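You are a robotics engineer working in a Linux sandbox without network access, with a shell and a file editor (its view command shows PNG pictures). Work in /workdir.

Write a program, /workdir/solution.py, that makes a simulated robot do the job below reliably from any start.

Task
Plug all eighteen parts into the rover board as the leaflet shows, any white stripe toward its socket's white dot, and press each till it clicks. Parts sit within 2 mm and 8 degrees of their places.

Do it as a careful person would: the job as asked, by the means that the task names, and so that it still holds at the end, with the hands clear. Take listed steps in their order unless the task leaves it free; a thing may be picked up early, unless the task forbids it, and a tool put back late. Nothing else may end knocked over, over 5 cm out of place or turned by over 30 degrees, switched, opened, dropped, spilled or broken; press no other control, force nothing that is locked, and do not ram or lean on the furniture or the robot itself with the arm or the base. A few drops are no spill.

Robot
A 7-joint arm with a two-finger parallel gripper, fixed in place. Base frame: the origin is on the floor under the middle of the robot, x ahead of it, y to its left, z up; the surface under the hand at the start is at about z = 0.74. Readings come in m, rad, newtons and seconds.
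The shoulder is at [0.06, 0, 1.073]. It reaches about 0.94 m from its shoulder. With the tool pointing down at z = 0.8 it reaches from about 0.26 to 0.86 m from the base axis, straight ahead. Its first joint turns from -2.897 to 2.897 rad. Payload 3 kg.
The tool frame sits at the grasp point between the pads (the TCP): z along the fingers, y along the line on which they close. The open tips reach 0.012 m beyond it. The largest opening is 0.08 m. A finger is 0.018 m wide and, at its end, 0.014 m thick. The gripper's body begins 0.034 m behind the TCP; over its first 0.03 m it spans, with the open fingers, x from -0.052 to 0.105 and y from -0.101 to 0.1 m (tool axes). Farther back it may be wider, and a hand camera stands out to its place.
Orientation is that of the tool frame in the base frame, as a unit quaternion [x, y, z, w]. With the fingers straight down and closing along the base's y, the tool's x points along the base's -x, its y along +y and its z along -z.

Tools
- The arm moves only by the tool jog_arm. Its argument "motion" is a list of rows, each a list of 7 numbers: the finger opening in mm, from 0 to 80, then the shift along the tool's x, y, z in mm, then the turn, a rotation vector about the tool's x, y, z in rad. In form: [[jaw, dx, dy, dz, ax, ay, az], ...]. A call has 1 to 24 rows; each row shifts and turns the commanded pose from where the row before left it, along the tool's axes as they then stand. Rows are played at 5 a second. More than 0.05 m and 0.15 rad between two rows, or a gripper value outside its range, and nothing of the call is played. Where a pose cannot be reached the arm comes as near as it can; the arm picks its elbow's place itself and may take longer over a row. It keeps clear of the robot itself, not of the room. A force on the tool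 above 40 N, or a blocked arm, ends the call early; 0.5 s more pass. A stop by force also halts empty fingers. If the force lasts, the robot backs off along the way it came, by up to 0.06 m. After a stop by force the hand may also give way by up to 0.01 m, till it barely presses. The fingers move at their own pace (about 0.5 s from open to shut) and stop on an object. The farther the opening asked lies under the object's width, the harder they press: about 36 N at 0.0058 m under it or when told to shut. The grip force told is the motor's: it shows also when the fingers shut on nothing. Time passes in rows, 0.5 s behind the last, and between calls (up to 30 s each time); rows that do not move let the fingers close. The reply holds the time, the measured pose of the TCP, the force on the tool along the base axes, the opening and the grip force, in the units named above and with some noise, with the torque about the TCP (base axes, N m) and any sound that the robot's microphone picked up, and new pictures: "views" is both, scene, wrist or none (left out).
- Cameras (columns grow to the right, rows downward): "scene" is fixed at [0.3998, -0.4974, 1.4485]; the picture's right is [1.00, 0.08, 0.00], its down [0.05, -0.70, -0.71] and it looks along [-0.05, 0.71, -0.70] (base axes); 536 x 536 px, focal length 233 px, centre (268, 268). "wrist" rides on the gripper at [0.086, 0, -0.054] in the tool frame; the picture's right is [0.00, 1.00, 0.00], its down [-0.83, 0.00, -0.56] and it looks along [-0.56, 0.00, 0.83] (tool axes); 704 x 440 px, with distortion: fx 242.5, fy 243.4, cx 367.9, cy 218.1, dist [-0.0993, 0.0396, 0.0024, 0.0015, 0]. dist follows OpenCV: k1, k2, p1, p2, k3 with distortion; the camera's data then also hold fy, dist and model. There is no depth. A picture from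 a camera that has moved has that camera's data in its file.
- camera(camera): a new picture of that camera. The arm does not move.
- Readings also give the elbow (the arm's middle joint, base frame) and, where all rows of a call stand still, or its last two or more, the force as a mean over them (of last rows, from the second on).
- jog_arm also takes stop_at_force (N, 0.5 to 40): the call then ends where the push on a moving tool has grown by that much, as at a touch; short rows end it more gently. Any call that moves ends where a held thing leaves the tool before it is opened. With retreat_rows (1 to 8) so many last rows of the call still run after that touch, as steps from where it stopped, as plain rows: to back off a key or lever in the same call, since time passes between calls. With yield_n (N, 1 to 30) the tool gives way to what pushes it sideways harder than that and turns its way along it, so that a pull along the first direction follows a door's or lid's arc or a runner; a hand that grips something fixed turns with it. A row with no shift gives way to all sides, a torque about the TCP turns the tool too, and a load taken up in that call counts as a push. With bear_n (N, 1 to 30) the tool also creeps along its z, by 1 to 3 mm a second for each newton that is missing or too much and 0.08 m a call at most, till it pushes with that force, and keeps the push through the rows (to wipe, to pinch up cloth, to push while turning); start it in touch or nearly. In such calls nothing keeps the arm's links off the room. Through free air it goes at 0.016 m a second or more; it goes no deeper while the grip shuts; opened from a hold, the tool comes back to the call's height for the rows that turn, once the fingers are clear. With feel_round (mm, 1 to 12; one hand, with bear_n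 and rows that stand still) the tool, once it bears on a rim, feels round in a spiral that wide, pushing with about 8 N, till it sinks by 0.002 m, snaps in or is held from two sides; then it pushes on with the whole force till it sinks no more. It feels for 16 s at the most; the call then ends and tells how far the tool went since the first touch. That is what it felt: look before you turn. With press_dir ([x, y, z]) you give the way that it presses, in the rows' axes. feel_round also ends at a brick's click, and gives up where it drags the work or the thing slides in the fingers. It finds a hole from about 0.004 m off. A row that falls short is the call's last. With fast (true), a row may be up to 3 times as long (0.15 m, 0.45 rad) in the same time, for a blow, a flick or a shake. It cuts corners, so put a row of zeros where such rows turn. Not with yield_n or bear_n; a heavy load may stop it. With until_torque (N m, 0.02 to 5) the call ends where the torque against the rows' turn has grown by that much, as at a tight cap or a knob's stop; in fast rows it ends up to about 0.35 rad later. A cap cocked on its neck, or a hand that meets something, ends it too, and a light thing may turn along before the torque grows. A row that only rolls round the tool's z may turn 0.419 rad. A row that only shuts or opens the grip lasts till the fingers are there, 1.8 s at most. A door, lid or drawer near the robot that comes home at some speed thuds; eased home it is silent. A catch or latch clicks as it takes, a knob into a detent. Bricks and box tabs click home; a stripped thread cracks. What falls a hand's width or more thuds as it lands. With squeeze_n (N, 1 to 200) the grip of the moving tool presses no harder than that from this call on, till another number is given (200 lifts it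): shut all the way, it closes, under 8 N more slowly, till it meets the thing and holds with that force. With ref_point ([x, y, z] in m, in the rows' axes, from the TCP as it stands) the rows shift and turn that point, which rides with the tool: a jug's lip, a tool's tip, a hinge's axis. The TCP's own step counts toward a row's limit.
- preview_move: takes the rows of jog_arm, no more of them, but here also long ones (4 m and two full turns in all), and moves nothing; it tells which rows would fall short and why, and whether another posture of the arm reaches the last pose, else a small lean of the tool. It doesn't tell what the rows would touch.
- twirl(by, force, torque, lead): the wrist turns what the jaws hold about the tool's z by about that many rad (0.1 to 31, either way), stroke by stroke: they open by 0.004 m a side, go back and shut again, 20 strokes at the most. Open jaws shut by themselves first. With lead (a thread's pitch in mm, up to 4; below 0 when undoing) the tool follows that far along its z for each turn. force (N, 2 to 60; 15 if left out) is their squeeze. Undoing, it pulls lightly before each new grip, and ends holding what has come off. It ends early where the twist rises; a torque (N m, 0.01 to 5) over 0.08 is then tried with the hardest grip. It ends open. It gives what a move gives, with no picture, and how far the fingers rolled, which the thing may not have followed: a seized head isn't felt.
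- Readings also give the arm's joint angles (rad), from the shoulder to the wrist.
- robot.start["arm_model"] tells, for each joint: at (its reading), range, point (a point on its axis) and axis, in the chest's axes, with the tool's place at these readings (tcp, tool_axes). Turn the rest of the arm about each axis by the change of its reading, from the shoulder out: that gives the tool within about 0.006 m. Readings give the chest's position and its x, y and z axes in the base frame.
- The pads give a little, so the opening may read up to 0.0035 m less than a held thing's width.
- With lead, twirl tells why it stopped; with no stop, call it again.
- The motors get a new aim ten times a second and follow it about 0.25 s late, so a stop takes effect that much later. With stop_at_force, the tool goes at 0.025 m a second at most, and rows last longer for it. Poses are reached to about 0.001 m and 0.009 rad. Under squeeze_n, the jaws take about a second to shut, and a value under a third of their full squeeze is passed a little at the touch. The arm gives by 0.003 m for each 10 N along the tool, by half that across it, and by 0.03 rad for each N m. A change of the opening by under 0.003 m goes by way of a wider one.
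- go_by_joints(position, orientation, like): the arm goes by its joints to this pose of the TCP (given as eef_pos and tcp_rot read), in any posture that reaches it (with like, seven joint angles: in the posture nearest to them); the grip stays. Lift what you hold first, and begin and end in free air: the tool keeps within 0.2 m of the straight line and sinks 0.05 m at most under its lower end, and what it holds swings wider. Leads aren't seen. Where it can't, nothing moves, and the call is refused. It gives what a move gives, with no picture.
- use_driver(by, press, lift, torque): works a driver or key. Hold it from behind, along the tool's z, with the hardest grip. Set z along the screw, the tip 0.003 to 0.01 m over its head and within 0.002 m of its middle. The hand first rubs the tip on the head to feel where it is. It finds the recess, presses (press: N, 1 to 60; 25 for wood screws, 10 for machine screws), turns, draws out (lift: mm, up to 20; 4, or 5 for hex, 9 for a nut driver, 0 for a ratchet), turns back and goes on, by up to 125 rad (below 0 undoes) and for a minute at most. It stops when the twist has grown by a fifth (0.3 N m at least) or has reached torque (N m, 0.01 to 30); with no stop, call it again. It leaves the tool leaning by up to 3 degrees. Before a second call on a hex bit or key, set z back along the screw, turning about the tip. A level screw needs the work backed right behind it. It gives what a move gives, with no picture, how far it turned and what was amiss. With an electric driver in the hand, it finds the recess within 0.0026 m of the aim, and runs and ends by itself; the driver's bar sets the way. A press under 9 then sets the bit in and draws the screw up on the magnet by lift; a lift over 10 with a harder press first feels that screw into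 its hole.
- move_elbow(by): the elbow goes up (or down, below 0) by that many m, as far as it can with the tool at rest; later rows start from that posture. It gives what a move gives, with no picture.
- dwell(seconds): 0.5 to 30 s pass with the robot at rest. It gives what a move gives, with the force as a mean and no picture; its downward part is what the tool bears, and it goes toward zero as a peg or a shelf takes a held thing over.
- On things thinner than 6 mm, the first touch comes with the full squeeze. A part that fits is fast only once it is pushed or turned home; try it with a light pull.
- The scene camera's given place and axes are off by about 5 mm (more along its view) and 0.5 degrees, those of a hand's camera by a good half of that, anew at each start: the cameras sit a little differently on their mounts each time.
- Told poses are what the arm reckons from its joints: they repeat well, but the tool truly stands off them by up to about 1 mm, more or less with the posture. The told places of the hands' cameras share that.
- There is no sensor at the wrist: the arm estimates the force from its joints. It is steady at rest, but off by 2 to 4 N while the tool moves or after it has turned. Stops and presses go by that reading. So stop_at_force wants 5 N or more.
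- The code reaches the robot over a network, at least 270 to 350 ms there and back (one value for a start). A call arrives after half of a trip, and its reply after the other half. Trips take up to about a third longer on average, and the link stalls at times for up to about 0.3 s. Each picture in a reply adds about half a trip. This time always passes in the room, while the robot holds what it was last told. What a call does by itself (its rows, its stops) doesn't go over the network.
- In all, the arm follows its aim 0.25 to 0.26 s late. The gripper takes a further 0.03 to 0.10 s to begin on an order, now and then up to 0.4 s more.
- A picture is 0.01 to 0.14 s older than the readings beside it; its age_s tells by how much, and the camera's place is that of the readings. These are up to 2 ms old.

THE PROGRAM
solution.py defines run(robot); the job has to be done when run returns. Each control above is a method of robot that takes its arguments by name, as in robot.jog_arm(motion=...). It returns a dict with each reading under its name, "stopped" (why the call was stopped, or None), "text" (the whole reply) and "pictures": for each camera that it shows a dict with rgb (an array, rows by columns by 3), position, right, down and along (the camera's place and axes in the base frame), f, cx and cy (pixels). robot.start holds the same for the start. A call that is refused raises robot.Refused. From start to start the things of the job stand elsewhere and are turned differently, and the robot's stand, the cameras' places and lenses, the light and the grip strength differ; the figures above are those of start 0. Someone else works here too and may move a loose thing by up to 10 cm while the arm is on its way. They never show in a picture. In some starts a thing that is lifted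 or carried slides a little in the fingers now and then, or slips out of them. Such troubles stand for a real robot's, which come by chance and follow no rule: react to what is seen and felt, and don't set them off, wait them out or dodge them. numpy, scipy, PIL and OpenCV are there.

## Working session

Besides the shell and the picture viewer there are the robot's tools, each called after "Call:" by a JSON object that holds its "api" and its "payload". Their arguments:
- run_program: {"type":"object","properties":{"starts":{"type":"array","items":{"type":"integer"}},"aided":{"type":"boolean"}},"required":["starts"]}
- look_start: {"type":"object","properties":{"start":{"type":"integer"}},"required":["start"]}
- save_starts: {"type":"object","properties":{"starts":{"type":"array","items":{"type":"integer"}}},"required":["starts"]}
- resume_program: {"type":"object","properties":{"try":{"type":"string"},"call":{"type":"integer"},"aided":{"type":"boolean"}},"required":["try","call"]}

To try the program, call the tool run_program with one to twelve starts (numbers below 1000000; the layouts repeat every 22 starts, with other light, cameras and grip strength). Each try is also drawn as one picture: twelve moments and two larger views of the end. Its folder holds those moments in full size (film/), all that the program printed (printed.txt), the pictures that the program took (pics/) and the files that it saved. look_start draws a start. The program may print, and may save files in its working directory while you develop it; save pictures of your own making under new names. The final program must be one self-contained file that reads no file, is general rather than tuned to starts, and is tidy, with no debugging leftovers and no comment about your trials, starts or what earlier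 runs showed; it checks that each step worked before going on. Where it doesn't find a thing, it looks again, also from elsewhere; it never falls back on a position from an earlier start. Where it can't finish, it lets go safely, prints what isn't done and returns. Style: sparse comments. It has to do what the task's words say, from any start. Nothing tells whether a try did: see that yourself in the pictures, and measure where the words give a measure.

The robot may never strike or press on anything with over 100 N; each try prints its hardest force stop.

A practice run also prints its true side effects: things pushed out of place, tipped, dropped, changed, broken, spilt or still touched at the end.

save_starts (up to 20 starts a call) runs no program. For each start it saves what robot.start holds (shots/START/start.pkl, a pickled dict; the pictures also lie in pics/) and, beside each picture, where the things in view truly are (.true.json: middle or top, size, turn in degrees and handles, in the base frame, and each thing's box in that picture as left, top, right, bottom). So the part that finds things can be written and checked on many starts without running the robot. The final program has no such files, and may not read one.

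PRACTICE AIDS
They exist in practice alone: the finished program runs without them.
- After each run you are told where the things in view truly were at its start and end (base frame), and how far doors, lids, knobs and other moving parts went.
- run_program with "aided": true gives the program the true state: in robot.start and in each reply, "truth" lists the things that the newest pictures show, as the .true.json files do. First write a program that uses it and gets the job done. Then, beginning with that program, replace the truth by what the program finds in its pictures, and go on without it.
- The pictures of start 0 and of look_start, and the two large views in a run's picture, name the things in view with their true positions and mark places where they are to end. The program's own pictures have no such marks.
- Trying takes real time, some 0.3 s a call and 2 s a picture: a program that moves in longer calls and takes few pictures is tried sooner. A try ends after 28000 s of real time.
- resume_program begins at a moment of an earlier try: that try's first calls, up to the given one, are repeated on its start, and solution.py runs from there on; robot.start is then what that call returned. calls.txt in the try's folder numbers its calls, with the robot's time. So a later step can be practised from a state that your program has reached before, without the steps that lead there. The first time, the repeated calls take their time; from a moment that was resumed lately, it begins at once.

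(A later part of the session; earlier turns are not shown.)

```bash
cd /workdir; cat src/80_job.py
```

```text
# ---------------------------------------------------------------- the job

class Trouble(Exception):
    """A step did not work out."""


def at_height(T, z):
    return shifted(T, (z - T[2, 3]) * EZ)


def way_out(T):
    """The steepest direction in which the open fingers can leave what is between them."""
    return unit(EZ - T[2, 1] * T[:3, 1])


class Job:
    def __init__(self, robot):
        self.arm, self.rng = Arm(robot), np.random.default_rng(0)
        self.bench = self.part = self.held = None

    # ------------------------------------------------------------ getting about

    def load(self, held=None):
        held = self.held if held is None else held
        return None if held is None else apply(held, corners(-self.part.kind.size / 2, self.part.kind.size / 2))

    def route(self, space, start, goal, width, load=None):
        """Stops on a free way: up, across, if need be by the middle of the bench, and down."""
        tips = np.r_[corners((-9, -width / 2 - 14, 0), (9, width / 2 + 14, TIP)), np.zeros((0, 3)) if load is None else load]
        z = max(max(T[2, 3], TABLE + 44 - (tips @ T[2, :3]).min()) for T in (start, goal))
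        for lift, detour in ((0, 0), (12, 0), (28, 0), (50, 0), (10, 1), (80, 0), (40, 1), (120, 1)):
            hub = self.bench.spot((0.3 * self.bench.flat(start[:3, 3] + goal[:3, 3])[0], -160), z + lift)
            stops = [at_height(start, z + lift), *[pose(T[:3, :3], hub) for T in (start, goal) if detour], at_height(goal, z + lift)]
            way = np.array([T for a, b in zip(stops, stops[1:]) for T in [a] + between(a, b, 12, 0.08)])
            if space.room(way, width, load).min() > 5:
                return stops + [goal]
        return None

    def travel(self, goal, jaw=None, look=False):
        arm = self.arm
        stops = self.route(Space(self.bench), arm.aim, goal, arm.opening if jaw is None else max(jaw, arm.opening), self.load())
        if stops is None:
            raise Trouble("no free way")
        stops = [b for a, b in zip([arm.aim] + stops, stops) if norm(untwist(inv(a) @ b) * (1, 1, 1, 50, 50, 50)) > 0.5] or [goal]
        if not arm.move(*stops, jaw=jaw, look=look):
            raise Trouble("the arm was stopped on its way")
        return arm.picture

    def lower(self, goal, up, force=13):
        """Come down on a goal gently."""
        arm = self.arm
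        for attempt in range(2):
            if arm.play(between(arm.aim, shifted(goal, 4.5 * up), 5) + [shifted(goal, 4.5 * up)], stop_at_force=force):
                break
        else:
            raise Trouble("something is in the way")
        if not all(arm.creep(shifted(goal, height * up), stop_at_force=force) for height in (2.5, 1, 0)):
            raise Trouble("something is in the way")

    def rise(self, height, look=False):
        arm = self.arm
        arm.move(shifted(arm.aim, 8 * way_out(arm.T)), shifted(arm.T, height * way_out(arm.T)), step=10, look=look)

    # ------------------------------------------------------------ looking

    def find_board(self):
        arm = self.arm
        for bearing in (None, 0.9, 0.3, -0.3, -0.9, 1.5, -1.5):
            if bearing is not None:
                arm.move(pose(pointing_down(bearing, 0.2), rot(EZ * bearing) @ (480, 0, 1060) + 60 * EX), look=True)
            board, share = board_outline(arm.picture)
            if share > 0.25:
                arm.move(looking_at(apply(board, (0, -20, 0)), np.arctan2(board[1, 1], board[0, 1]), 260, 110), look=True)
                board, contrast = snap_to_dots(arm.picture, board_outline(arm.picture)[0])
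                if contrast > 0.25:
                    return board
        raise Trouble("the board was not found")

    def calibrate(self):
        """Find the board, and learn from it how the camera sits. Returns the pictures taken."""
        arm, board, sightings = self.arm, self.find_board(), []
        self.bench, pictures = Bench(board), [arm.picture]
        heading, space = np.arctan2(board[1, 1], board[0, 1]), Space(self.bench)
        for turn, height, back, pitch in ((-1.4, 160, 60, 0), (-0.7, 200, 20, -0.35), (0, 150, 70, 0), (0, 130, 140, 0.35),
                                          (0.9, 200, 80, 0), (1.6, 160, 60, 0), (2.4, 180, 40, 0)):
            goal = looking_at(apply(board, (0, -25, 0)), heading + turn, height, back, pitch)
            if strain(goal) < 0.9 and space.room(goal[None], 80)[0] > 6 and arm.can_follow([goal]):
                picture = self.travel(goal, look=True)
                T = snap_to_dots(picture, board)[0] if len(sightings) < 3 else board
                T, information = locate_board(picture, T, (3, 3, 3, 0.01, 0.01, 0.01), (2.5, 1.0))
                sightings.append((picture, inv(picture.T) @ T, information))
                board = calibrate(arm.lens, sightings, board)
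                pictures.append(picture)
        fits = [(q, *locate_board(q, board, (1, 1, 1, 0.004, 0.004, 0.004))) for q in pictures[1:]]
        self.bench = Bench(calibrate(arm.lens, [(q, inv(q.T) @ T, information) for q, T, information in fits], board))
        plans = [plan_view(q, self.bench.plane(TABLE), (-300, -90), (300, 60), 4.0) for q in pictures]
        table = np.median(np.concatenate([rgb[valid & (greenness(rgb) == 0)] for rgb, valid, _ in plans]), 0)
        arm.lens.gain = (table.mean() / table).astype(np.float32)
        return pictures

    def survey(self, pictures=(), height=190.0, turn=0.0):
        """Look over the whole bench."""
        bench, pictures = self.bench, list(pictures)
        heading, space = np.arctan2(bench.board[1, 1], bench.board[0, 1]) + turn, Space(bench)
        for row, y in enumerate((-60, -170, -280)):
            for x in np.linspace(310, -250, 5)[::-1 if row % 2 else 1]:
                for back, pitch in ((0, 0), (50, 0), (90, 0.2), (140, 0.4)):
                    goal = looking_at(bench.spot((x, y), TABLE + 7), heading, height, back, pitch)
                    if strain(goal) < 0.7 and space.room(goal[None], 80)[0] > 10:
                        with contextlib.suppress(Trouble):
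                            pictures.append(self.travel(goal, 80, True))
                        break
        if bench.leaflet is None:
            bench.find_edges(pictures)
            bench.find_holder(pictures)
        bench.update(pictures)

    def views(self, spot, count, stances=((100, 75, 0), (115, 40, 0), (125, 120, 0), (110, 150, 0.35), (170, 170, 0.35))):
        """Close pictures of a spot from different sides."""
        arm, space, pictures = self.arm, Space(self.bench), []
        goals = np.array([looking_at(spot, heading, *stance) for stance in stances for heading in np.arange(24) * 15 * DEG + self.rng.random()])
        goals = goals[(strain(goals) < 0.75) & (space.room(goals, 70) > 8)]
        eyes = (goals @ CAMERA)[:, :3, 3]
        sight = np.linspace(0.15, 0.7, 12)[:, None, None] * (eyes - spot) + spot
        hidden = space.over(apply(space.frame, sight).transpose(1, 2, 0), 0).min(1) < 0
        cost = norm(eyes - spot) / 60 + 2 * strain(goals) + 3 * hidden + 0.3 * abs(wrist_turn(goals)[1] - 0.8)
        for _ in range(3 * count):
            if len(pictures) == count or np.all(cost > 99):
                break
            k = np.argmin(cost + 0.3 * abs(wrist_turn(goals)[1] - wrist_turn(arm.T)[1]))
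            cost[k] = 100
            with contextlib.suppress(Trouble):
                pictures.append(self.travel(goals[k], 70, True))
                cost += 6 * ramp(angle(eyes - spot, eyes[k] - spot), 0.75, 0.1)
        return pictures

    def inspect(self, spot):
        """Look closely at a spot; the part that lies there, if any."""
        bench, pictures = self.bench, self.views(spot, 3)
        bench.update(pictures, spot, 65)
        part = min(bench.loose, key=lambda p: norm(p.at - spot), default=None)
        if part is None or norm(part.at - spot) > 24 or not any(q in pictures for q in part.pictures):
            bench.update(pictures, spot, 140)
            return None
        if part.kind is KINDS["buzzer"] and part.tilt < 45 * DEG:
            # its row of pins shows only from low down
            pins = apply(part.T, (0, 0, -6))
            crops = [Crop(q, pins, 9, 0.3) for q in self.views(pins, 3, ((42, 115, 0.45), (55, 140, 0.45), (70, 160, 0.4)))]
            if crops:
                part.T = min((part.T, part.T @ QUARTER_TURN), key=lambda T: misfit(part.kind.shape, T, crops))
        return part

    def seek(self, kind):
        """A loose part of that kind, freshly seen from close by."""
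        bench, surveys = self.bench, 0
        for _ in range(12):
            needed = collections.Counter(KINDS[s.kind] for s in SOCKETS if s not in bench.seated)
            known = collections.Counter(p.kind for p in bench.loose)
            parts = [p for p in bench.loose if p.kind is kind]
            doubtful = [p for p in bench.loose if known[p.kind] > needed[p.kind] and self.rng.random() < 0.5]
            if parts or doubtful:
                old = min(parts or doubtful, key=lambda p: p.failures + p.tilt / 2 + norm(p.at - self.arm.T[:3, 3]) / 400)
                part = self.inspect(old.at)
                if part and part.kind is kind:
                    part.failures = old.failures
                    return part
            elif surveys < 3:
                self.survey(height=(175, 140, 160)[surveys], turn=(0.0, 0.9, -0.7)[surveys])
                surveys += 1
        return None

    # ------------------------------------------------------------ handling

    def hover(self, part, T):
        """Backed off from a grip till the finger tips are over the part."""
        lowest = (corners((-9, -25, 0), (9, 25, TIP)) @ T[2, :3]).min() + T[2, 3]
        top = apply(part.T, part.kind.shape.points)[:, 2].max()
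        return shifted(T, max(top + 14 - lowest, 20) * way_out(T))

    def choose(self, part, socket):
        space = Space(self.bench, part)
        for move in plan_moves(space, part, socket, self.rng):
            pick, drop = move.start @ move.grip.G, move.goal @ move.grip.G
            over_pick, over_drop = self.hover(part, pick), shifted(drop, 24 * EZ)
            there = self.route(space, self.arm.aim, over_pick, 70)
            across = self.route(space, over_pick, over_drop, move.grip.width)
            if there and across and self.arm.can_follow(there + [pick] + across + [drop]):
                return move
        raise Trouble("no way to grip it")

    def pick(self, part, move, doubt):
        arm, kind, grip = self.arm, part.kind, move.grip
        picture = self.travel(self.hover(part, move.start @ grip.G), look=True, jaw=grip.width + 2 * grip.gap)
        seen = polish(kind, part.pictures[-3:] + [picture], part.T, (0.38,))
        if doubt and Part(kind, seen, [Evidence(picture, part.at)]).fit < SURE - 0.1:
            return False
        start, part.T = seen @ inv(part.T) @ move.start, seen
        goal = start @ grip.G
        self.lower(goal, way_out(goal))
        if norm(arm.T[:3, 3] - goal[:3, 3]) > 0.5:
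            arm.creep(goal)
        self.part, held = part, inv(arm.T) @ start
        self.bench.loose.remove(part)
        held[1, 3], held[:3, :3] = 0, grip.G[:3, :3].T
        arm.wait(2, jaw=0, squeeze_n=4)
        arm.wait(3, squeeze_n=200)
        if arm.opening < 2.5 or type(grip) is Grips and not -3.5 < arm.opening - grip.width < 2.5:
            raise Trouble("the fingers did not close on it properly")
        self.held, self.width = held, arm.opening
        self.rise(norm(self.hover(part, goal)[:3, 3] - goal[:3, 3]) + 4)
        return True

    def measure_hold(self):
        """From the newest picture, how the part sits in the fingers now."""
        arm, kind, picture = self.arm, self.part.kind, self.arm.picture
        if arm.opening < self.width - 2.5:
            self.held = None
            raise Trouble("it slipped out")
        prior = arm.T @ self.held
        view, axes = Evidence(picture, prior[:3, 3]), self.held[:3, :3].T
        slides = np.array([(0, 0, z, 0, a, 0) for z in np.arange(-4, 12.1, 0.5) for a in np.arange(-30, 31, 3) * DEG])
        tries = np.array([arm.T @ pose(rot(s[3:]) @ self.held[:3, :3], self.held[:3, 3] + s[:3]) for s in slides])
        best = tries[np.argmax((1, 12, 0) @ view.rough_scores(kind, tries[:, :3, :3], tries[:, :3, 3], 0.5))]
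        crops = [Crop(picture, best[:3, 3], kind.shape.radius + 6, step) for step in (0.6, 0.35)]
        fits = []
        for T, centre in [(shifted(prior, z * arm.T[:3, 2]), prior) for z in (0, -1.2, 1.2)] + [(best, best)]:
            for crop in crops:
                T, _ = refine([(kind.shape, crop)], T, centre, (0.1, 0.3, 1, 0.03, 0.03, 0.02), axes=axes)
            fits.append((misfit(kind.shape, T, crops[1:]) * (1.03 if centre is best else 1), len(fits), T))
        self.held = inv(arm.T) @ min(fits)[2]
        return Part(kind, min(fits)[2], [view]).fit

    def let_go(self):
        """Open the fingers round the part and back off; it counts as loose."""
        arm, part = self.arm, self.part
        if self.held is not None:
            part.T = arm.T @ self.held
        self.part = self.held = None
        arm.wait(2, jaw=max(arm.opening, 0.7 * part.kind.size[1]) + 5.4)
        self.rise(norm(self.hover(part, arm.T)[:3, 3] - arm.T[:3, 3]) + 6, look=True)
        self.bench.loose.append(part)

    def set_down(self, goal, measure=True):
        arm, points = self.arm, self.part.kind.shape.points
        ground = apply(goal, points)[:, 2].min()
        self.travel(shifted(goal @ inv(self.held), 24 * EZ), look=True)
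        planned = goal @ inv(self.held)
        if measure:
            self.measure_hold()
        T = goal @ inv(self.held)
        if Space(self.bench).body_room(T[None])[0] < -1 or not measure:
            T = planned
        T = shifted(T, (ground - apply(T @ self.held, points)[:, 2].min()) * EZ)
        arm.play(between(arm.aim, shifted(T, 7 * EZ), 5) + [shifted(T, 7 * EZ)], stop_at_force=13)
        arm.creep(shifted(T, 4.5 * EZ), 3)
        free = arm.force[2]
        for height in (2.5, 1.2, 0.3, -0.5, -1.2, -2.0, -3.0):
            arm.creep(shifted(T, height * EZ), 3)
            if arm.force[2] - free > 3.5 or arm.T[2, 3] - T[2, 3] > height + 1.6:
                break
        self.let_go()

    def press(self, goal):
        """Push the part home in small steps, giving way sideways. True if it clicked at the right depth."""
        arm, clicked = self.arm, False
        for height in (10, 8.5, 7.3):
            if not arm.creep(shifted(goal, height * EZ), 3):
                return False
        free = arm.force
        for _ in range(30):
            force = arm.force - free
            height = arm.T[2, 3] - goal[2, 3]
            if force[2] > (13 if clicked else 17) or height < (-0.5 if clicked else -1.8):
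                break
            sideways = (0.3 * (goal[:3, 3] - arm.T[:3, 3]) + 0.1 * force) * (1, 1, 0)
            arm.play([shifted(arm.aim, sideways - (1.2 if force[2] < 7 else 0.8) * EZ)] * 3)
            clicked |= "snap" in arm.reading["text"] or "click" in arm.reading["text"]
        for _ in range(6):
            force = arm.force - free
            if force[2] > 2.5:
                arm.play([shifted(arm.aim, force * (0.2, 0.2, 0.28))] * 3)
        return clicked and height < 2.6

    def plug(self, socket, seat):
        arm, bench, kind = self.arm, self.bench, self.part.kind
        for attempt, offset in enumerate(((0, 0), (2, 0), (-2, 0), (0, 2), (0, -2), (4, 0), (-4, 0))):
            if kind is KINDS["buzzer"] and attempt in (1, 2) and self.turn_buzzer(seat):
                offset = (0, 0)
            picture = self.travel(shifted(seat @ inv(self.held), 18 * EZ), look=True)
            self.measure_hold()
            for part in [Part(kind, arm.T @ self.held), *bench.seated.values(), *bench.loose]:
                if norm(part.at - seat[:3, 3]) < 150:
                    picture.hide(part.T, corners(-part.kind.size / 2 - 1, part.kind.size / 2 + 1))
            board, _ = locate_board(picture, bench.board, (0.6, 0.6, 0.3, 0.002, 0.002, 0.003), farthest=150)
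            goal = seat @ inv(self.held)
            across = unit(goal[:3, 1] * (1, 1, 0))
            shift = (apply(board, socket.at) - apply(bench.board, socket.at)) * (1, 1, 0) + offset[0] * np.cross(across, -EZ) + offset[1] * across
            goal = shifted(goal, shift)
            space = Space(bench)
            if min(space.body_room(goal[None])[0], space.finger_room(goal[None], self.width)[0]) < -2.5:
                raise Trouble("it sits badly in the fingers")
            arm.move(shifted(goal, 12 * EZ), step=5)
            if self.press(goal):
                return self.let_go()
            self.rise(12 + goal[2, 3] - arm.T[2, 3])
        raise Trouble("it does not go in")

    def turn_buzzer(self, seat):
        """Take the buzzer's pins to run the other way, if the hand can turn to suit."""
        for turn in (QUARTER_TURN, inv(QUARTER_TURN)):
            goal = seat @ inv(self.held @ turn)
            space = Space(self.bench)
            if (angle(goal[:3, 2], -EZ) < 20 * DEG and strain(goal) < 0.9
                    and min(space.body_room(goal[None])[0], space.finger_room(goal[None], self.width, 2.6)[0]) > -1):
                self.held = self.held @ turn
                return True
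        return False

    def is_seated(self, socket, pictures):
        kind, seat = KINDS[socket.kind], self.bench.seat(socket)
        T = polish(kind, pictures, seat, (0.5, 0.38), (0.5, 0.5, 0.7, 0.04, 0.04, 0.04))
        views = [Evidence(q, seat[:3, 3]) for q in pictures]
        fit, reversed_fit = (Part(kind, T @ turn, views).fit for turn in (np.eye(4), HALF_TURN))
        error = untwist(inv(seat) @ T)
        self.dbg = fit, reversed_fit, error
        return fit > SURE - 0.1 and (fit > reversed_fit or not kind.striped) and norm(error[:3]) < 2 and norm(error[3:]) < 6 * DEG

    def recover(self):
        """After trouble: get free, and put down what is held."""
        arm = self.arm
        arm.aim = arm.T
        if self.part is None:
            return self.rise(max(TABLE + 70 - arm.T[2, 3], 8))
        if self.held is not None and arm.opening > 2:
            self.rise(max(TABLE + 70 - arm.T[2, 3], 8))
            space, part = Space(self.bench), Part(self.part.kind, arm.T @ self.held)
            for _, T in sorted(itertools.islice(resting_places(space, part, self.rng), 600), key=lambda place: place[0]):
                tool = (T @ inv(self.held))[None]
                if (min(space.body_room(tool)[0], space.finger_room(tool, self.width, 2.6)[0]) > -1 and tool[0, 2, 2] < -0.5
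                        and strain(tool[0]) < 0.7 and arm.can_follow([shifted(tool[0], 30 * EZ), tool[0]])):
                    with contextlib.suppress(Trouble):
                        return self.set_down(T, False)
                    break
        self.let_go()

    def fill(self, socket):
        bench, kind, doubted = self.bench, KINDS[socket.kind], None
        for _ in range(14):
            part = self.seek(kind)
            if part is None:
                return
            try:
                move = self.choose(part, socket)
                if not self.pick(part, move, doubted is None or norm(doubted - part.at) > 2):
                    doubted = part.at
                elif not move.final:
                    self.set_down(move.goal, type(move.grip) is Grips)
                else:
                    self.plug(socket, move.goal)
                    if self.is_seated(socket, [self.arm.picture]) or self.is_seated(socket, self.views(part.at, 3)):
                        bench.loose.remove(part)
                        bench.seated[socket] = Part(kind, bench.seat(socket))
                        return
                    raise Trouble("it is not seated")
            except Trouble as trouble:
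                print(f"{socket.label}: {trouble}")
                part.failures += 1
                self.recover()

    def check_board(self):
        """Look over the board; what isn't seated after all counts as loose again."""
        bench = self.bench
        pictures = [q for x in (-85, 0, 85) for q in self.views(apply(bench.board, (x, 0, 12)), 2, ((130, 60, 0), (150, 100, 0)))]
        for socket, part in list(bench.seated.items()):
            seen = nearest(pictures, part.at, 3)
            if not (seen and self.is_seated(socket, seen) or self.is_seated(socket, self.views(part.at, 3))):
                print(f"{socket.label}: not seated after all")
                bench.loose.append(bench.seated.pop(socket))

    def work(self):
        self.survey(self.calibrate())
        for _ in range(3):
            for socket in sorted(SOCKETS, key=lambda s: (s.step, KINDS[s.kind].striped)):
                if socket not in self.bench.seated:
                    self.fill(socket)
            self.check_board()
            if len(self.bench.seated) == len(SOCKETS):
                break
        self.travel(pose(pointing_down(np.arctan2(*self.bench.board[1::-1, 1])), self.bench.spot((0, -110), TABLE + 200)), 80, True)


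def run(robot):
    job = Job(robot)
    try:
        job.work()
    except (Trouble, robot.Refused) as trouble:
        print("stopped:", trouble)
        if job.bench:
            job.recover()
    missing = [s.label for s in SOCKETS if not job.bench or s not in job.bench.seated]
    print("not done: " + ", ".join(missing) if missing else "all eighteen parts are plugged in")
```

```bash
cd /workdir; cat src/60_bench.py src/35_recognise.py; cat dev/trace.py dev/load.py
```

```text
# ---------------------------------------------------------------- the bench

AREA = np.array([-440.0, -360.0]), np.array([440.0, 120.0])
MAP = np.array([-640.0, -560.0]), np.array([660.0, 380.0])
LEAFLET_WIDTH, LEAFLET_SLOPE = 420.0, 1.4
SURE = 0.34


def grid_points(lo, hi, step):
    return np.dstack(np.meshgrid(np.arange(lo[0], hi[0], step), np.arange(lo[1], hi[1], step)))


def paint(image, points, value=1, margin=0):
    """Raise the image to a value within the outline of points given in cells."""
    lo = np.maximum(np.floor(points.min(0)).astype(int) - margin - 1, 0)
    patch = image[lo[1]:max(int(points[:, 1].max()) + margin + 2, 0), lo[0]:max(int(points[:, 0].max()) + margin + 2, 0)]
    if patch.size:
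        inside = np.zeros(patch.shape, np.uint8)
        cv2.fillConvexPoly(inside, cv2.convexHull(np.round(points - lo).astype(np.int32)), 1)
        patch[(cv2.dilate(inside, disc(margin)) > 0) & (patch < value)] = value


def disc(radius):
    return cv2.getStructuringElement(cv2.MORPH_ELLIPSE, (2 * radius + 1,) * 2) if radius > 1 else np.ones((2 * radius + 1,) * 2, np.uint8)


def find_step(slopes, lo, step, outward, offsets, length, middles, strength):
    """The straight edge of that length, about square to `outward`, that is strongest in a field of colour slopes."""
    best = -np.inf, None
    along = np.arange(middles[0] - length / 2, middles[1] + length / 2, 4)
    offsets = np.arange(*offsets)
    for a in outward + np.arange(-20, 20.1, 0.5) * DEG:
        normal, tangent = np.array([np.cos(a), np.sin(a)]), np.array([np.sin(a), -np.cos(a)])
        cells = ((offsets[:, None, None] * normal + along[:, None] * tangent - lo) / step).astype(np.float32)
        sums = np.cumsum(cv2.remap(slopes @ normal.astype(np.float32), cells, None, cv2.INTER_LINEAR), 1)
        n = int(length / 4) - 1
        score = strength((sums[:, n:] - sums[:, :-n]) / n)
        i, j = np.unravel_index(np.argmax(score), score.shape)
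        if score[i, j] > best[0]:
            best = score[i, j], (offsets[i] * normal + (along[j] + length / 2) * tangent, normal)
    return best[1]


class Bench:
    """What is known of the surroundings. Flat points are in the board's frame, heights above the floor."""

    def __init__(self, board):
        self.board, self.holder, self.loose, self.seated = board, None, [], {}
        self.front, self.side, self.leaflet = (AREA[0], -EY[:2]), (AREA[0], -EX[:2]), None
        self.clutter, self.fixed = np.zeros((0, 2)), None

    def flat(self, points):
        return apply(inv(self.board), points)[..., :2]

    def spot(self, xy, z):
        return np.r_[apply(self.board, [*xy, 0])[:2], z]

    def plane(self, z):
        return shifted(self.board, (z - self.board[2, 3]) * EZ)

    def seat(self, socket):
        return self.board @ pose(p=socket.at + (SEAT + KINDS[socket.kind].height / 2) * EZ)

    def beyond(self, xy):
        """How far points are beyond the table's front edge, its side edge and the foot of what stands behind the board."""
        front, side = ((xy - point) @ normal for point, normal in (self.front, self.side))
        if self.leaflet is None:
            return front, side, xy[..., 1] - MOUNTING[0][1][1]
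        point, normal = self.leaflet
        past_end = np.maximum(abs((xy - point) @ (normal[1], -normal[0])) - LEAFLET_WIDTH / 2 - 15, 0)
        return front, side, np.maximum((xy - point) @ normal - 5 * past_end, xy[..., 1] - AREA[1][1] + past_end.clip(0, 8) * 10 - 80)

    def plates(self):
        return ([apply(self.board, corners(*b)) for b in (PCB, *MOUNTING)]
                + ([] if self.holder is None else [apply(self.holder, corners(*HOLDER))]))

    def hollows(self):
        """The sockets and the holder's pockets."""
        return ([apply(self.board, corners(lo, (*hi[:2], RIM))) for s in SOCKETS for lo, hi in s.boxes]
                + [apply(self.holder, at + corners((-x / 2, -y / 2, 0), (x / 2, y / 2, RIM))) for at, (x, y) in POCKETS if self.holder is not None])

    def heights(self, without=None):
        """The top of everything, in cells of 1 mm."""
        if self.fixed is None:
            xy = grid_points(*MAP, 1.0)
            front, side, behind = self.beyond(xy)
            top = np.where(front > 5, -200, np.where(xy[..., 0] > AREA[1][0] + 25, 90, 0))
            self.fixed = TABLE + np.where(side > 15, 900, np.where(behind > 0, np.maximum(top, 4 + LEAFLET_SLOPE * behind), top)).astype(np.float32)
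            for points in self.plates() + self.hollows():
                paint(self.fixed, self.flat(points) - MAP[0], points[:, 2].max())
            clutter = np.zeros(self.fixed.shape, np.float32)
            clutter[tuple((self.clutter - MAP[0]).astype(int).T[::-1])] = TABLE + 28
            self.fixed = np.maximum(self.fixed, cv2.dilate(clutter, disc(4)))
        top = self.fixed.copy()
        for part in self.loose + list(self.seated.values()):
            if part is not without:
                for lo, hi in part.kind.boxes:
                    points = apply(part.T, corners(lo, hi))
                    paint(top, self.flat(points) - MAP[0], points[:, 2].max())
        return top

    def find_edges(self, pictures):
        lo, hi, step, total, weight = AREA[0] - 60, AREA[1] + 100, 2.0, 0, 1e-9
        for picture in pictures:
            rgb, valid, distance = plan_view(picture, self.plane(TABLE), lo, hi, step)
            tone = blur(tones(rgb @ OPPONENT.T / np.float32(np.median(rgb[valid]) + 10)), 0.8) * np.float32((1, 3, 3))
            w = (cv2.erode(valid.astype(np.uint8), disc(4)) * (200 / distance) ** 6).astype(np.float32)[..., None, None]
            total += w * np.stack([cv2.Sobel(tone, -1, *d, scale=1 / 8) for d in ((1, 0), (0, 1))], -1).clip(-0.1, 0.1)
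            weight += w
        slopes = total / weight
        self.front = find_step(slopes, lo, step, -np.pi / 2, (265, 400), 600, (-5, 5), norm)
        self.side = find_step(slopes, lo, step, np.pi, (300, 480), 300, (-120, -110), lambda s: -s[..., 0])
        self.leaflet = find_step(slopes, lo, step, np.pi / 2, (92, 190), LEAFLET_WIDTH, (-150, 150), lambda s: s[..., 0])
        self.fixed = None

    def find_holder(self, pictures):
        step, total, weight = 2.0, 0, 1e-9
        for picture in pictures:
            rgb, valid, distance = plan_view(picture, self.plane(HOLDER_TOP + 5), *AREA, step)
            light = np.log(rgb.mean(2) + 10)
            w = valid * (200 / distance) ** 6
            total, weight = total + w * ramp(cv2.morphologyEx(light, cv2.MORPH_BLACKHAT, disc(6)), 0.2, 0.7), weight + w
        dark = blur((total / weight * (abs(grid_points(*AREA, step)) > PCB[1][:2]).any(2)).astype(np.float32), 1)
        best = -1, None
        for heading in np.r_[-20:20:0.5, 160:200:0.5] * DEG:
            R, pattern = rot(EZ * heading), np.zeros((141, 261), np.float32)
            for at, (x, y) in POCKETS:
                outline = (at + [(-x / 2, -y / 2, 0), (x / 2, -y / 2, 0), (x / 2, y / 2, 0), (-x / 2, y / 2, 0)]) @ R[:2].T / step + (130, 70)
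                cv2.polylines(pattern, [np.round(outline * 16).astype(np.int32)], True, 1, 1, 8, 4)
            _, score, _, at = cv2.minMaxLoc(cv2.filter2D(dark, -1, (pattern - blur(pattern, 4)) / pattern.sum(), borderType=cv2.BORDER_CONSTANT))
            if score > best[0]:
                best = score, self.plane(HOLDER_TOP) @ pose(R, (*(AREA[0] + step * np.array(at)), 0))
        score, T = best
        self.holder_score = score
        if score > 0.05:
            pairs = [(Shape(frame("black", *at[:2], *size, 1.03, 0, SOCKET_TOP)), Crop(q, apply(T, at), max(size) / 2 + 8, 0.8))
                     for at, size in POCKETS for q in nearest(pictures, apply(T, at), 1)]
            self.holder, self.fixed = refine(pairs, T, T, (3, 3, 0.02, 1e-4, 1e-4, 0.02))[0], None

    def strangeness(self, picture, lo, hi, step, level):
        """Where a picture shows something that isn't part of the bench, laid on the plane z = level."""
        rgb, valid, _ = plan_view(picture, self.plane(level), lo, hi, step)
        eye = picture.T[:3, 3]

        def covered(solids, margin):
            mask = np.zeros(valid.shape, np.uint8)
            for points in solids:
                seen = eye + (points - eye) * ((eye[2] - level) / np.maximum(eye[2] - points[:, 2:], 10))
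                paint(mask, (self.flat(seen) - lo) / step, 1, margin)
            return mask > 0

        under = self.flat(eye) + (grid_points(lo, hi, step) - self.flat(eye)) * (eye[2] - TABLE) / (eye[2] - level)
        board = covered(self.plates()[:1], 1)
        valid &= board | (np.max(self.beyond(under), 0) < -2)
        valid &= ~covered([apply(p.T, corners(*b)) for p in self.seated.values() for b in p.kind.boxes], 2)
        if not valid.any():
            return np.zeros(valid.shape, np.float32), valid
        tone = tones(blur(rgb, 0.7) @ OPPONENT.T / np.float32(np.median(rgb[valid]) + 10))
        light, vivid, green = tone[..., 0], ramp(norm(tone[..., 1:]), 0.08, 0.16), greenness(blur(rgb, 0.7))
        open_ground = ~covered(self.hollows(), 1)
        dark = ramp(cv2.morphologyEx(light, cv2.MORPH_BLACKHAT, np.ones((int(30 / step),) * 2)), 0.4, 0.75) * open_ground
        strange = np.maximum(vivid, dark)
        if board.any():
            bright = light - cv2.medianBlur(np.uint8(np.clip(40 * light + 128, 0, 255)), 2 * int(20 / step) + 1) / 40 + 3.2
            unlike = np.maximum((1 - green) * np.maximum(vivid, ramp(bright, 0.2, 0) * open_ground), green * vivid * ramp(bright, 0.35, 0.6) * open_ground)
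            strange = np.where(board, unlike, strange)
        return strange.astype(np.float32), valid

    def blobs(self, pictures, lo, hi):
        """Spots where something lies, the clearest first, and the cells under things too big to be parts."""
        step, level, total, weight = 1.5, TABLE + 13, 0, 1e-9
        xy = grid_points(lo, hi, step)
        z = np.full(xy.shape[:2], TABLE, np.float32)
        for points in self.plates():
            paint(z, (self.flat(points) - lo) / step, points[:, 2].max())
        z += 11
        for picture in pictures:
            strange, valid = self.strangeness(picture, lo - 30, hi + 30, step, level)
            eye, height = self.flat(picture.T[:3, 3]), picture.T[2, 3]
            cells = ((eye + (xy - eye) * ((height - level) / (height - z))[..., None] - lo + 30) / step).astype(np.float32)
            w = cv2.remap(valid.astype(np.float32), cells, None, cv2.INTER_LINEAR) * (200 / np.hypot(norm(xy - eye), height - z)) ** 6
            total, weight = total + w * cv2.remap(strange, cells, None, cv2.INTER_LINEAR), weight + w
        strange = np.where(weight > 1e-3, total / weight, 0).astype(np.float32)
        big = cv2.dilate(cv2.morphologyEx(np.uint8(strange > 0.5), cv2.MORPH_OPEN, np.ones((int(36 / step),) * 2)), disc(2)) > 0
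        for line in ((1, int(66 / step)), (int(66 / step), 1)):
            strange -= cv2.morphologyEx(strange, cv2.MORPH_OPEN, np.ones(line), borderValue=0)
        mass = blur(strange * (cv2.dilate(np.uint8(big), disc(3)) == 0), 5 / step)
        self.dbg = strange, mass
        peaks = np.argwhere((mass > 0.15) & (mass >= cv2.dilate(mass, disc(int(16 / step)))))
        return [self.spot(xy[i, j], z[i, j]) for i, j in sorted(peaks, key=lambda p: -mass[tuple(p)])], xy[big]

    def update(self, pictures, centre=None, radius=0.0):
        """Bring the loose parts up to date, everywhere or round a spot; there the nearest one is recognised afresh."""
        lo, hi = AREA if centre is None else (self.flat(centre) - radius - 20, self.flat(centre) + radius + 20)
        spots, clutter = self.blobs(pictures, lo, hi)
        if centre is None:
            self.clutter, self.fixed = clutter, None
        else:
            spots = [centre] + [s for s in spots if 14 < norm((s - centre)[:2]) < radius]
        for part in list(self.loose):
            views = [Evidence(q, part.at) for q in nearest(pictures, part.at, 3)] if centre is None or norm(part.at - centre) < radius else []
            if len(views) > 1 and (Part(part.kind, part.T, views).fit < SURE - 0.1 or centre is not None and norm(part.at - centre) < 12):
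                self.loose.remove(part)
        for spot in spots:
            chosen, known = nearest(pictures, spot, 4), self.loose + list(self.seated.values())
            if len(chosen) > 1 and not any(p.covers(spot, 5) for p in known):
                part = recognise(chosen, spot, KINDS.values(), 14)
                if part and part.fit > SURE and not any(p.covers(part.at, 2) for p in known):
                    part.pictures = chosen
                    self.loose.append(part)


def nearest(pictures, spot, count):
    """The pictures that show a spot best, from different sides."""
    box = spot + corners((-12, -12, -8), (12, 12, 8))
    left = [q for q in pictures if q.shows(box).mean() > 0.7 and angle(spot - q.T[:3, 3], q.T[:3, 2]) < 1.0]
    chosen = []
    while left and len(chosen) < count:
        q = min(left, key=lambda q: norm(q.T[:3, 3] - spot) * (1 + sum(ramp(angle(q.T[:3, 3] - spot, c.T[:3, 3] - spot), 0.5, 0) for c in chosen)))
        chosen.append(q)
        left.remove(q)
    return chosen
# ---------------------------------------------------------------- telling what lies where

MATERIALS = ["none", "key", *PLAIN]
HALF_TURN, QUARTER_TURN = pose(rot(np.pi * EZ)), pose(rot(np.pi / 2 * EZ))


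def sphere(count):
    z = (2 * np.arange(count) + 1) / count - 1
    a = np.arange(count) * np.pi * (3 - np.sqrt(5))
    return np.c_[np.sqrt(1 - z * z) * np.cos(a), np.sqrt(1 - z * z) * np.sin(a), z]


DIRECTIONS = sphere(400).astype(np.float32)


def tones(image):
    return np.concatenate([np.log(image[..., :1] + 0.05), image[..., 1:] / (image[..., :1] + 0.1)], -1)


def likeness(tone, colour, purity=1.0):
    light, spread, saturation, hue = colour
    c, s = np.cos(hue * DEG), np.sin(hue * DEG)
    along, across = c * tone[..., 1] + s * tone[..., 2] - purity * saturation, c * tone[..., 2] - s * tone[..., 1]
    d = ((tone[..., 0] - light) / spread) ** 2 + (along / (0.06 + 0.22 * saturation)) ** 2 + (across / (0.05 + 0.05 * saturation)) ** 2
    return np.exp(-d / 2).astype(np.float32)


@functools.cache
def face_materials(shape):
    return np.array([MATERIALS.index(m) for m in shape.material])[shape.shade]


def edges(image, step, faint):
    """Edge strength, up to 1, and twice the edge's direction, as complex numbers."""
    image = blur(image.astype(np.float32), 0.45 / step)
    gradient = (cv2.Sobel(image, -1, 1, 0) + 1j * cv2.Sobel(image, -1, 0, 1)) / (8 * step)
    return (np.sum(gradient ** 2, 2) / (np.sum(abs(gradient) ** 2, 2) + faint ** 2)).astype(np.complex64)


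@functools.cache
def aspects(shape, count=72, distance=130.0, step=0.6):
    """Seen from each direction: sample points of the faces and of the edges, with what each stands for."""
    size = int(2.3 * shape.radius / step)
    v, u = np.mgrid[:size, :size]
    rays = np.dstack([u - (size - 1) / 2, v - (size - 1) / 2, np.full(u.shape, distance / step)]) * step / distance
< truncated lines 268-274 >
...(faces)[np.resize(np.argsort(dither[faces > 0]), count)].T)
        on = np.unravel_index(np.argsort((dither + 0.01) / (abs(lines) ** 3 + 1e-9), None)[:count], u.shape)
        depths = np.r_[depth[at], np.minimum(ndimage.minimum_filter(depth, 3)[on], distance + shape.radius)]
        points = apply(inv(T), np.r_[rays[at], rays[on]] * depths[:, None])
        table.append((points.T.astype(np.float32), face_materials(shape)[faces[at]], np.count_nonzero(faces) * step ** 2 / count,
                      lines[on].conj() * np.float32(np.sum(abs(lines) ** 3) * step ** 2 / count), T[0, :3]))
    return [np.array(column) for column in zip(*table)]


class Evidence:
    """For each pixel round a spot: how much better each material explains it than the surroundings do."""

    def __init__(self, picture, spot):
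        self.crop = crop = Crop(picture, spot, 42, 0.7)
        self.tone = tones(crop.image)
        self.off = norm(crop.rays[..., :2]) * crop.focal * crop.step
        ring = ramp(self.off, 20, 32) * crop.valid
        cells = np.clip((self.tone - (-2.5, -0.9, -0.9)) / (0.1, 0.03, 0.03), 0, 59)
        counts = np.bincount(np.round(cells).astype(int).reshape(-1, 3) @ (3600, 60, 1), ring.ravel(), 60 ** 3).reshape(60, 60, 60)
        near = ndimage.gaussian_filter(counts / (ring.sum() + 1), (1.6, 1.1, 1.1)) * 30
        self.ground = np.minimum(ndimage.map_coordinates(near, cells.transpose(2, 0, 1), order=1) / 0.15, 1).astype(np.float32)
        self.lines = edges(self.tone * (1, 2.5, 2.5), crop.step, 0.15) * cv2.erode(crop.valid.astype(np.uint8), np.ones((3, 3)))
        self.cache = {}

    def maps(self, kind, smooth):
        if (kind, smooth) not in self.cache:
            # small details take on some of the body's colour
            like = [likeness(self.tone, kind.colour)] + [np.maximum(likeness(self.tone, c), likeness(self.tone, c[:2] + kind.colour[2:], 0.4))
                                                         for c in PLAIN.values()]
            odds = np.log((np.dstack([self.ground, *like]) + 0.06) / (self.ground[..., None] + 0.06)) * self.crop.valid[..., None]
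            self.cache[kind, smooth] = blur(odds, smooth / self.crop.step)
            self.cache[smooth] = ndimage.gaussian_filter(self.lines, 0.8 * smooth / self.crop.step)
        return self.cache[kind, smooth]

    def amount(self, kind):
        """The area near the spot that has the kind's colour."""
        return np.sum((self.maps(kind, 0.5)[..., 1] > 1) & (self.off < 24)) * self.crop.step ** 2

    def pixels(self, P):
        size = self.crop.size
        return [np.clip(P[:, k] / P[:, 2] * np.float32(self.crop.focal) + np.float32(size / 2), 0, size - 1).astype(np.int32) for k in (1, 0)]

    def rough_scores(self, kind, R, p, smooth):
        """For many poses: how well the colours agree, and the edges, and the most that the edges could."""
        points, materials, area, lines, right = aspects(kind.shape)
        R, p = (self.crop.inverse[:3, :3] @ R).astype(np.float32), apply(self.crop.inverse, p).astype(np.float32)
        k = np.argmin((p[:, None] @ R)[:, 0] @ DIRECTIONS.T, 1)
        v, u = self.pixels(R @ points[k] + p[..., None])
        on_faces, on_edges = np.split(v * self.crop.size + u, 2, 1)
        colours = self.maps(kind, smooth).take(on_faces * len(MATERIALS) + materials[k]).sum(1) * area[k]
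        roll = (R[:, 0] - 1j * R[:, 1])[:, None] @ right[k][..., None]
        return np.array([colours, np.real(np.sum(self.cache[smooth].take(on_edges) * lines[k], 1) * roll.ravel() ** 2), abs(lines[k]).sum(1)])

    def score(self, kind, T):
        crop = self.crop
        materials = face_materials(kind.shape)[kind.shape.render(crop.inverse @ T, crop.focal * FINE, crop.size * FINE)]
        at = materials > 0
        return self.maps(kind, 0.1).take(crop.cell[at] * len(MATERIALS) + materials[at]).sum() * (crop.step / FINE) ** 2


def search_poses(kind, views, spot, reach, keep=5):
    """The best distinct poses of a kind near a spot, by a random search that narrows."""
    rng = np.random.default_rng(0)
    places = spot + rng.uniform(-1, 1, (1500, 3)) * (reach, reach, min(reach, 12))
    mass = sum(blur(np.maximum(v.maps(kind, 0.5)[..., 1], 0), 5 / v.crop.step)[tuple(v.pixels(apply(v.crop.inverse, places)))] ** 0.5 for v in views)
    centre = places[np.argsort(-mass)[:15]].mean(0)
    R = np.concatenate([Rotation.from_quat(rng.normal(size=(1600, 4))).as_matrix(),
                        Rotation.from_rotvec(np.outer(np.arange(400) * 0.9 * DEG, EZ)).as_matrix()])
    p = centre + (spot - centre) * rng.random((len(R), 1)) ** 3 + rng.normal(size=(len(R), 3)) * 2

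    def scores(R, p, smooth):
        sunk = TABLE + np.abs(R[:, 2]) @ kind.size * 0.3 - p[:, 2]
        astray = np.maximum(sunk, 0) + np.maximum(norm(p - spot) - reach - 5, 0)
        return (1, 12, 0) @ sum(v.rough_scores(kind, R, p, smooth) for v in views) / len(views) - 100 * astray

    for rounds, smooth, shift, turn, survivors in ((8, 1.7, 2.2, 0.1, 400), (18, 1.2, 1.4, 0.1, 100), (30, 0.8, 0.8, 0.07, 25), (40, 0.5, 0.4, 0.04, keep)):
        best = scores(R, p, smooth)
        for _ in range(rounds):
            size = rng.uniform(0.2, 1.5, (2, len(R), 1)) * rng.normal(size=(2, len(R), 3))
            R2, p2 = Rotation.from_rotvec(size[0] * turn).as_matrix() @ R, p + size[1] * shift
            new = scores(R2, p2, smooth)
            better = new > best
            R[better], p[better], best[better] = R2[better], p2[better], new[better]
        chosen, left = [], np.argsort(-best)
        while len(left) and len(chosen) < survivors:
            chosen.append(left[0])
            left = left[np.sum(R[left] * R[left[0]], (1, 2)) < 1 + 2 * np.cos(0.45 if survivors == keep else 0.2)]
        R, p, best = R[chosen], p[chosen], best[chosen]
    return [(score, pose(*Rp)) for score, *Rp in zip(best, R, p)]


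def misfit(shape, T, crops):
    return np.mean([np.log1p(Match(shape, T, c).misfit)[c.valid].sum() * c.step ** 2 for c in crops])


def polish(kind, pictures, T, steps=(0.7, 0.4), spread=(3, 3, 3, 0.3, 0.3, 0.3)):
    prior = T
    for step in steps:
        T, _ = refine([(kind.shape, Crop(q, T[:3, 3], kind.shape.radius + 5, step)) for q in pictures], T, prior, spread, 8, step / 8)
    return T


class Part:
    """A part as last seen; `fit` tells how well its edges and colours agreed with the pictures."""

    def __init__(self, kind, T, views=()):
        self.kind, self.T, self.fit, self.failures, self.pictures = kind, T, 1.0, 0, []
        if views:
            colours, lines, most = sum(v.rough_scores(kind, T[None, :3, :3], T[None, :3, 3], 0.3) for v in views)[:, 0]
            self.fit = lines / most + 0.1 * colours / len(views) / np.prod(kind.size) ** (2 / 3)
            self.dbg = lines / most, colours / len(views) / np.prod(kind.size) ** (2 / 3)

    @property
    def at(self):
        return self.T[:3, 3]

    @property
    def tilt(self):
        return angle(self.T[:3, 2], EZ)

    def covers(self, spot, margin):
        return (abs(apply(inv(self.T), np.r_[spot[:2], self.at[2]])) < self.kind.size / 2 + margin).all()


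def recognise(pictures, spot, kinds, reach=12.0):
    """The part that explains the pictures round a spot best, or None."""
    views = [Evidence(q, spot) for q in pictures]
    amounts = [np.mean([v.amount(kind) for v in views]) for kind in kinds]
    found = [(score, kind, T) for kind, amount in zip(kinds, amounts) if amount > max(8, 0.12 * max(amounts))
             for score, T in search_poses(kind, views, spot, reach)]
    found.sort(key=lambda f: -f[0])
    if not found or found[0][0] <= 0:
        return None
    found = [f for f in found if f[0] > 0.8 * found[0][0]][:6]
    crops = [Crop(q, found[0][2][:3, 3], max(f[1].shape.radius for f in found) + 7, 0.6) for q in pictures]

    def judged(kind, T):
        T, _ = refine([(kind.shape, c) for c in crops], T, T, (3, 3, 3, 0.3, 0.3, 0.3), 7, 0.1)
        return np.mean([v.score(kind, T) for v in views]) - 4 * misfit(kind.shape, T, crops), kind, T

    best = max((judged(kind, T) for _, kind, T in found), key=lambda f: f[0])
    _, kind, T = max(best, judged(best[1], best[2] @ (HALF_TURN if best[1].striped else QUARTER_TURN)), key=lambda f: f[0])
    return Part(kind, polish(kind, pictures, T, (0.38,)), views)
# ---- dev tracer
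import pickle,time,os,sys,traceback
np.set_printoptions(precision=1,suppress=True,linewidth=200)
NAME={v:k for k,v in KINDS.items()}; LOG=[]; J=[]; T0=time.time(); _IO=np.linalg.inv(OPPONENT)
def say(*a):
    arm=J[0].arm; print('[%d %ds r%d]'%(CALLS[0],arm.reading['time'],time.time()-T0),*a,flush=True)
CALLS=[0]
def d6(T): return untwist(T)*[1,1,1,57.3,57.3,57.3]
def wrap(cls,name,before=None,after=None):
    f=getattr(cls,name)
    def g(self,*a,**k):
        c=before(self,*a,**k) if before else None
        r=f(self,*a,**k)
        if after: after(self,r,c,*a,**k)
        return r
    setattr(cls,name,g)
def overlay(shape,T,q,half=24,k=2):
    c=Crop(q,T[:3,3],half,.3); rgb=np.clip(c.image@_IO.T*110/255,0,1)**.7*255; im=cv2.resize(rgb.astype(np.uint8)[...,::-1],None,fx=k,fy=k,interpolation=cv2.INTER_CUBIC)
    f=shape.shade[shape.render(c.inverse@T,c.focal*k,c.size*k)]; e=np.zeros(f.shape,bool); e[1:]|=f[1:]!=f[:-1]; e[:,1:]|=f[:,1:]!=f[:,:-1]
    im[e]=(im[e]*0.55+np.array([0,255,255])*0.45).astype(np.uint8); return im
def snap(tag,kind,T,pics):
    os.makedirs('ov',exist_ok=True); cv2.imwrite('ov/%04d_%s.jpg'%(CALLS[0],tag),np.hstack([overlay(kind.shape,T,q) for q in pics]))
def fl(T): b=J[0].bench; return np.r_[b.flat(T[:3,3]),T[2,3]-TABLE]
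def truth(p):
    ts=[t for t in J[0].arm.reading.get('truth',[]) if t['name'].replace(' module','')==NAME[p.kind]]
    if not ts: return ''
    t=min(ts,key=lambda t:norm(np.array(t['centre'])*1000-p.at)); return 'truth d%s tilt %d'%((np.array(t['centre'])*1000-p.at)@J[0].bench.board[:3,:3],t['tilt'])
def dp(p): return '%s %s tilt %.0f fit %.2f'%(NAME[p.kind],fl(p.T).round(),p.tilt/DEG,p.fit)
def _note(s,r,c,reading):
    if J:
        CALLS[0]+=1
        if 'wrist' in reading['pictures']:
            o=dict(reading,call=CALLS[0],pictures={'wrist':dict(reading['pictures']['wrist'],rgb=cv2.imencode('.png',reading['pictures']['wrist']['rgb'])[1])}); s.picture.call=CALLS[0]
            os.makedirs('log',exist_ok=True); pickle.dump(o,open('log/%04d.pkl'%CALLS[0],'wb'))
        extra=[l for l in reading['text'].split('\n') if 'heard' in l and 'snap' not in l or 'reach' in l or 'left' in l]
        if reading['stopped'] or extra: say('   !',reading['stopped'],[e[:150] for e in extra],fl(s.T) if J[0].bench else '',s.force)
        TR.append((s.T[2,3],s.force.copy(),'snap' in reading['text'],s.T[:3,3].copy()))
TR=[]
wrap(Arm,'note',after=_note)
def _cf(s,r,c,stops):
    CALLS[0]+=1
    if not r: say('   preview no')
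wrap(Arm,'can_follow',after=_cf)
def state(s):
    b=s.bench; pickle.dump(dict({k:getattr(b,k) for k in ('board','holder','front','side','leaflet','clutter')},mount=s.arm.lens.mount,gain=s.arm.lens.gain,loose=[(NAME[p.kind],p.T) for p in b.loose],seated=[k.label for k in b.seated]),open('log/state_%04d.pk'%CALLS[0],'wb'))
wrap(Job,'__init__',after=lambda s,r,c,robot:J.append(s))
wrap(Job,'calibrate',after=lambda s,r,c:say('calibrated',len(r),s.bench.board[:3,3],d6(s.arm.lens.mount)))
wrap(Job,'survey',after=lambda s,r,c,*a,**k:say('survey',len(s.bench.loose),'holder %.2f'%s.bench.holder_score,s.bench.front[0],s.bench.side[0],s.bench.leaflet[0],'; '.join(dp(p) for p in s.bench.loose if p.tilt>.15 or p.fit<.45),'MISSING',collections.Counter(k.kind for k in SOCKETS if k not in s.bench.seated)-collections.Counter(NAME[p.kind] for p in s.bench.loose)))
wrap(Job,'fill',before=lambda s,k:(state(s),say('====',k.label)))
def _ins(s,r,c,spot):
    say(' inspect',fl(pose(p=spot)).round(),dp(r)+' '+truth(r) if r else 'NOTHING',len(s.bench.loose))
    if r: snap('see',r.kind,r.T,r.pictures)
wrap(Job,'inspect',after=_ins)
def _ch(s,m,c,part,socket):
    Tp,Tg=m.start@m.grip.G,m.goal@m.grip.G; d=np.degrees
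    say(' plan %s c%.1f ax%s slant %.0f pick %.0f%s goal %.0f%s lv%d hold %.2f -> %s tilt %.0f'%('PLUG' if m.final else 'move' if type(m.grip) is Grips else 'pinch',m.cost,'xy'[int(abs(m.grip.G[1,1])>.5)],d(m.grip.slant),d(angle(Tp[:3,2],-EZ)),'c' if Tp[2,0]<-.05 else '',d(angle(Tg[:3,2],-EZ)),'c' if Tg[2,0]<-.05 else '',m.grip.level,type(m.grip)(m.grip.kind,m.grip.G[None],0,0,0,0).hold()[0][0],fl(m.goal).round(),d(angle(m.goal[:3,2],EZ))),'levelled' if m.start is not part.T else '')
wrap(Job,'choose',after=_ch)
wrap(Job,'pick',after=lambda s,r,c,p,m,d:say(' picked','w %.1f/%.1f'%(s.arm.opening,m.grip.width)) if r else (say(' DOUBT'),snap('doubt',p.kind,p.T,[s.arm.picture])))
def _mh(s,r,c):
    say(' hold fit %.2f'%r,np.r_[s.held[:3,3]-c[:3,3],rotvec(s.held@inv(c))*57.3],'w %.1f'%s.arm.opening,truth(Part(s.part.kind,s.arm.T@s.held))); snap('hold',s.part.kind,s.arm.T@s.held,[s.arm.picture])
wrap(Job,'measure_hold',before=lambda s:s.held.copy(),after=_mh)
def _pr(s,r,c,goal):
    t=TR[c:]; f0=t[min(2,len(t)-1)][1]
    say(' press',r,' '.join('%.1f/%.0f%s'%(z-goal[2,3],f[2]-f0[2],'*' if sn else '') for z,f,sn,_ in t[2:]),'xy',((s.arm.T[:3,3]-goal[:3,3])@goal[:3,:3])[:2])
wrap(Job,'press',before=lambda s,g:len(TR),after=_pr)
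wrap(Job,'let_go',before=lambda s:say(' let go',' '.join('%.1f/%.0f'%(z-TABLE,f[2]) for z,f,_,_ in TR[-5:])) if s.held is None or abs(fl(s.arm.T@s.held)[:2]).max()>110 else 0)
def _is(s,r,c,k,pics):
    e=s.dbg[2]*[1,1,1,57.3,57.3,57.3]
    if not r or len(pics)==1 or norm(e[:3])>1.2 or norm(e[3:])>3: say(' seated',k.label,r,len(pics),'%.2f %.2f'%s.dbg[:2],e,truth(Part(KINDS[k.kind],s.bench.seat(k))))
    if not r: snap('seat',KINDS[k.kind],s.bench.seat(k)@twist(s.dbg[2]),pics)
wrap(Job,'is_seated',after=_is)
import os
os.environ['OPENBLAS_NUM_THREADS']='1'
import glob,pickle,time,sys
for _f in sorted(glob.glob('/workdir/src/*.py')): exec(compile(open(_f).read(),_f,'exec'))
np.set_printoptions(precision=2,suppress=True,linewidth=200)
_IO=np.linalg.inv(OPPONENT)
def show(im,k=3,g=0.7,s=110):
    rgb=np.clip(im@_IO.T*s/255,0,1)**g*255
    return cv2.resize(rgb.astype(np.uint8)[...,::-1],None,fx=k,fy=k,interpolation=cv2.INTER_CUBIC)
def overlay(m,k=3):
    im=show(m.crop.image,k); f=m.shape.shade[m.shape.render(m.T,m.crop.focal*k,m.crop.size*k)]
    e=np.zeros(f.shape,bool); e[1:]|=f[1:]!=f[:-1]; e[:,1:]|=f[:,1:]!=f[:,:-1]
    im[e]=(im[e]*0.45+np.array([0,255,255])*0.55).astype(np.uint8); return im
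def grid(ims,cols):
    ims=list(ims); h=max(i.shape[0] for i in ims); w=max(i.shape[1] for i in ims)
    ims=[cv2.copyMakeBorder(i,0,h-i.shape[0],0,w-i.shape[1],0) for i in ims]
    while len(ims)%cols: ims.append(ims[0]*0)
    return np.vstack([np.hstack(ims[i:i+cols]) for i in range(0,len(ims),cols)])
def readlog(run): return [o for o in pickle.load(open(f'/workdir/runs/{run}/log.pkl','rb')) if 'wrist' in o['pictures']]
```

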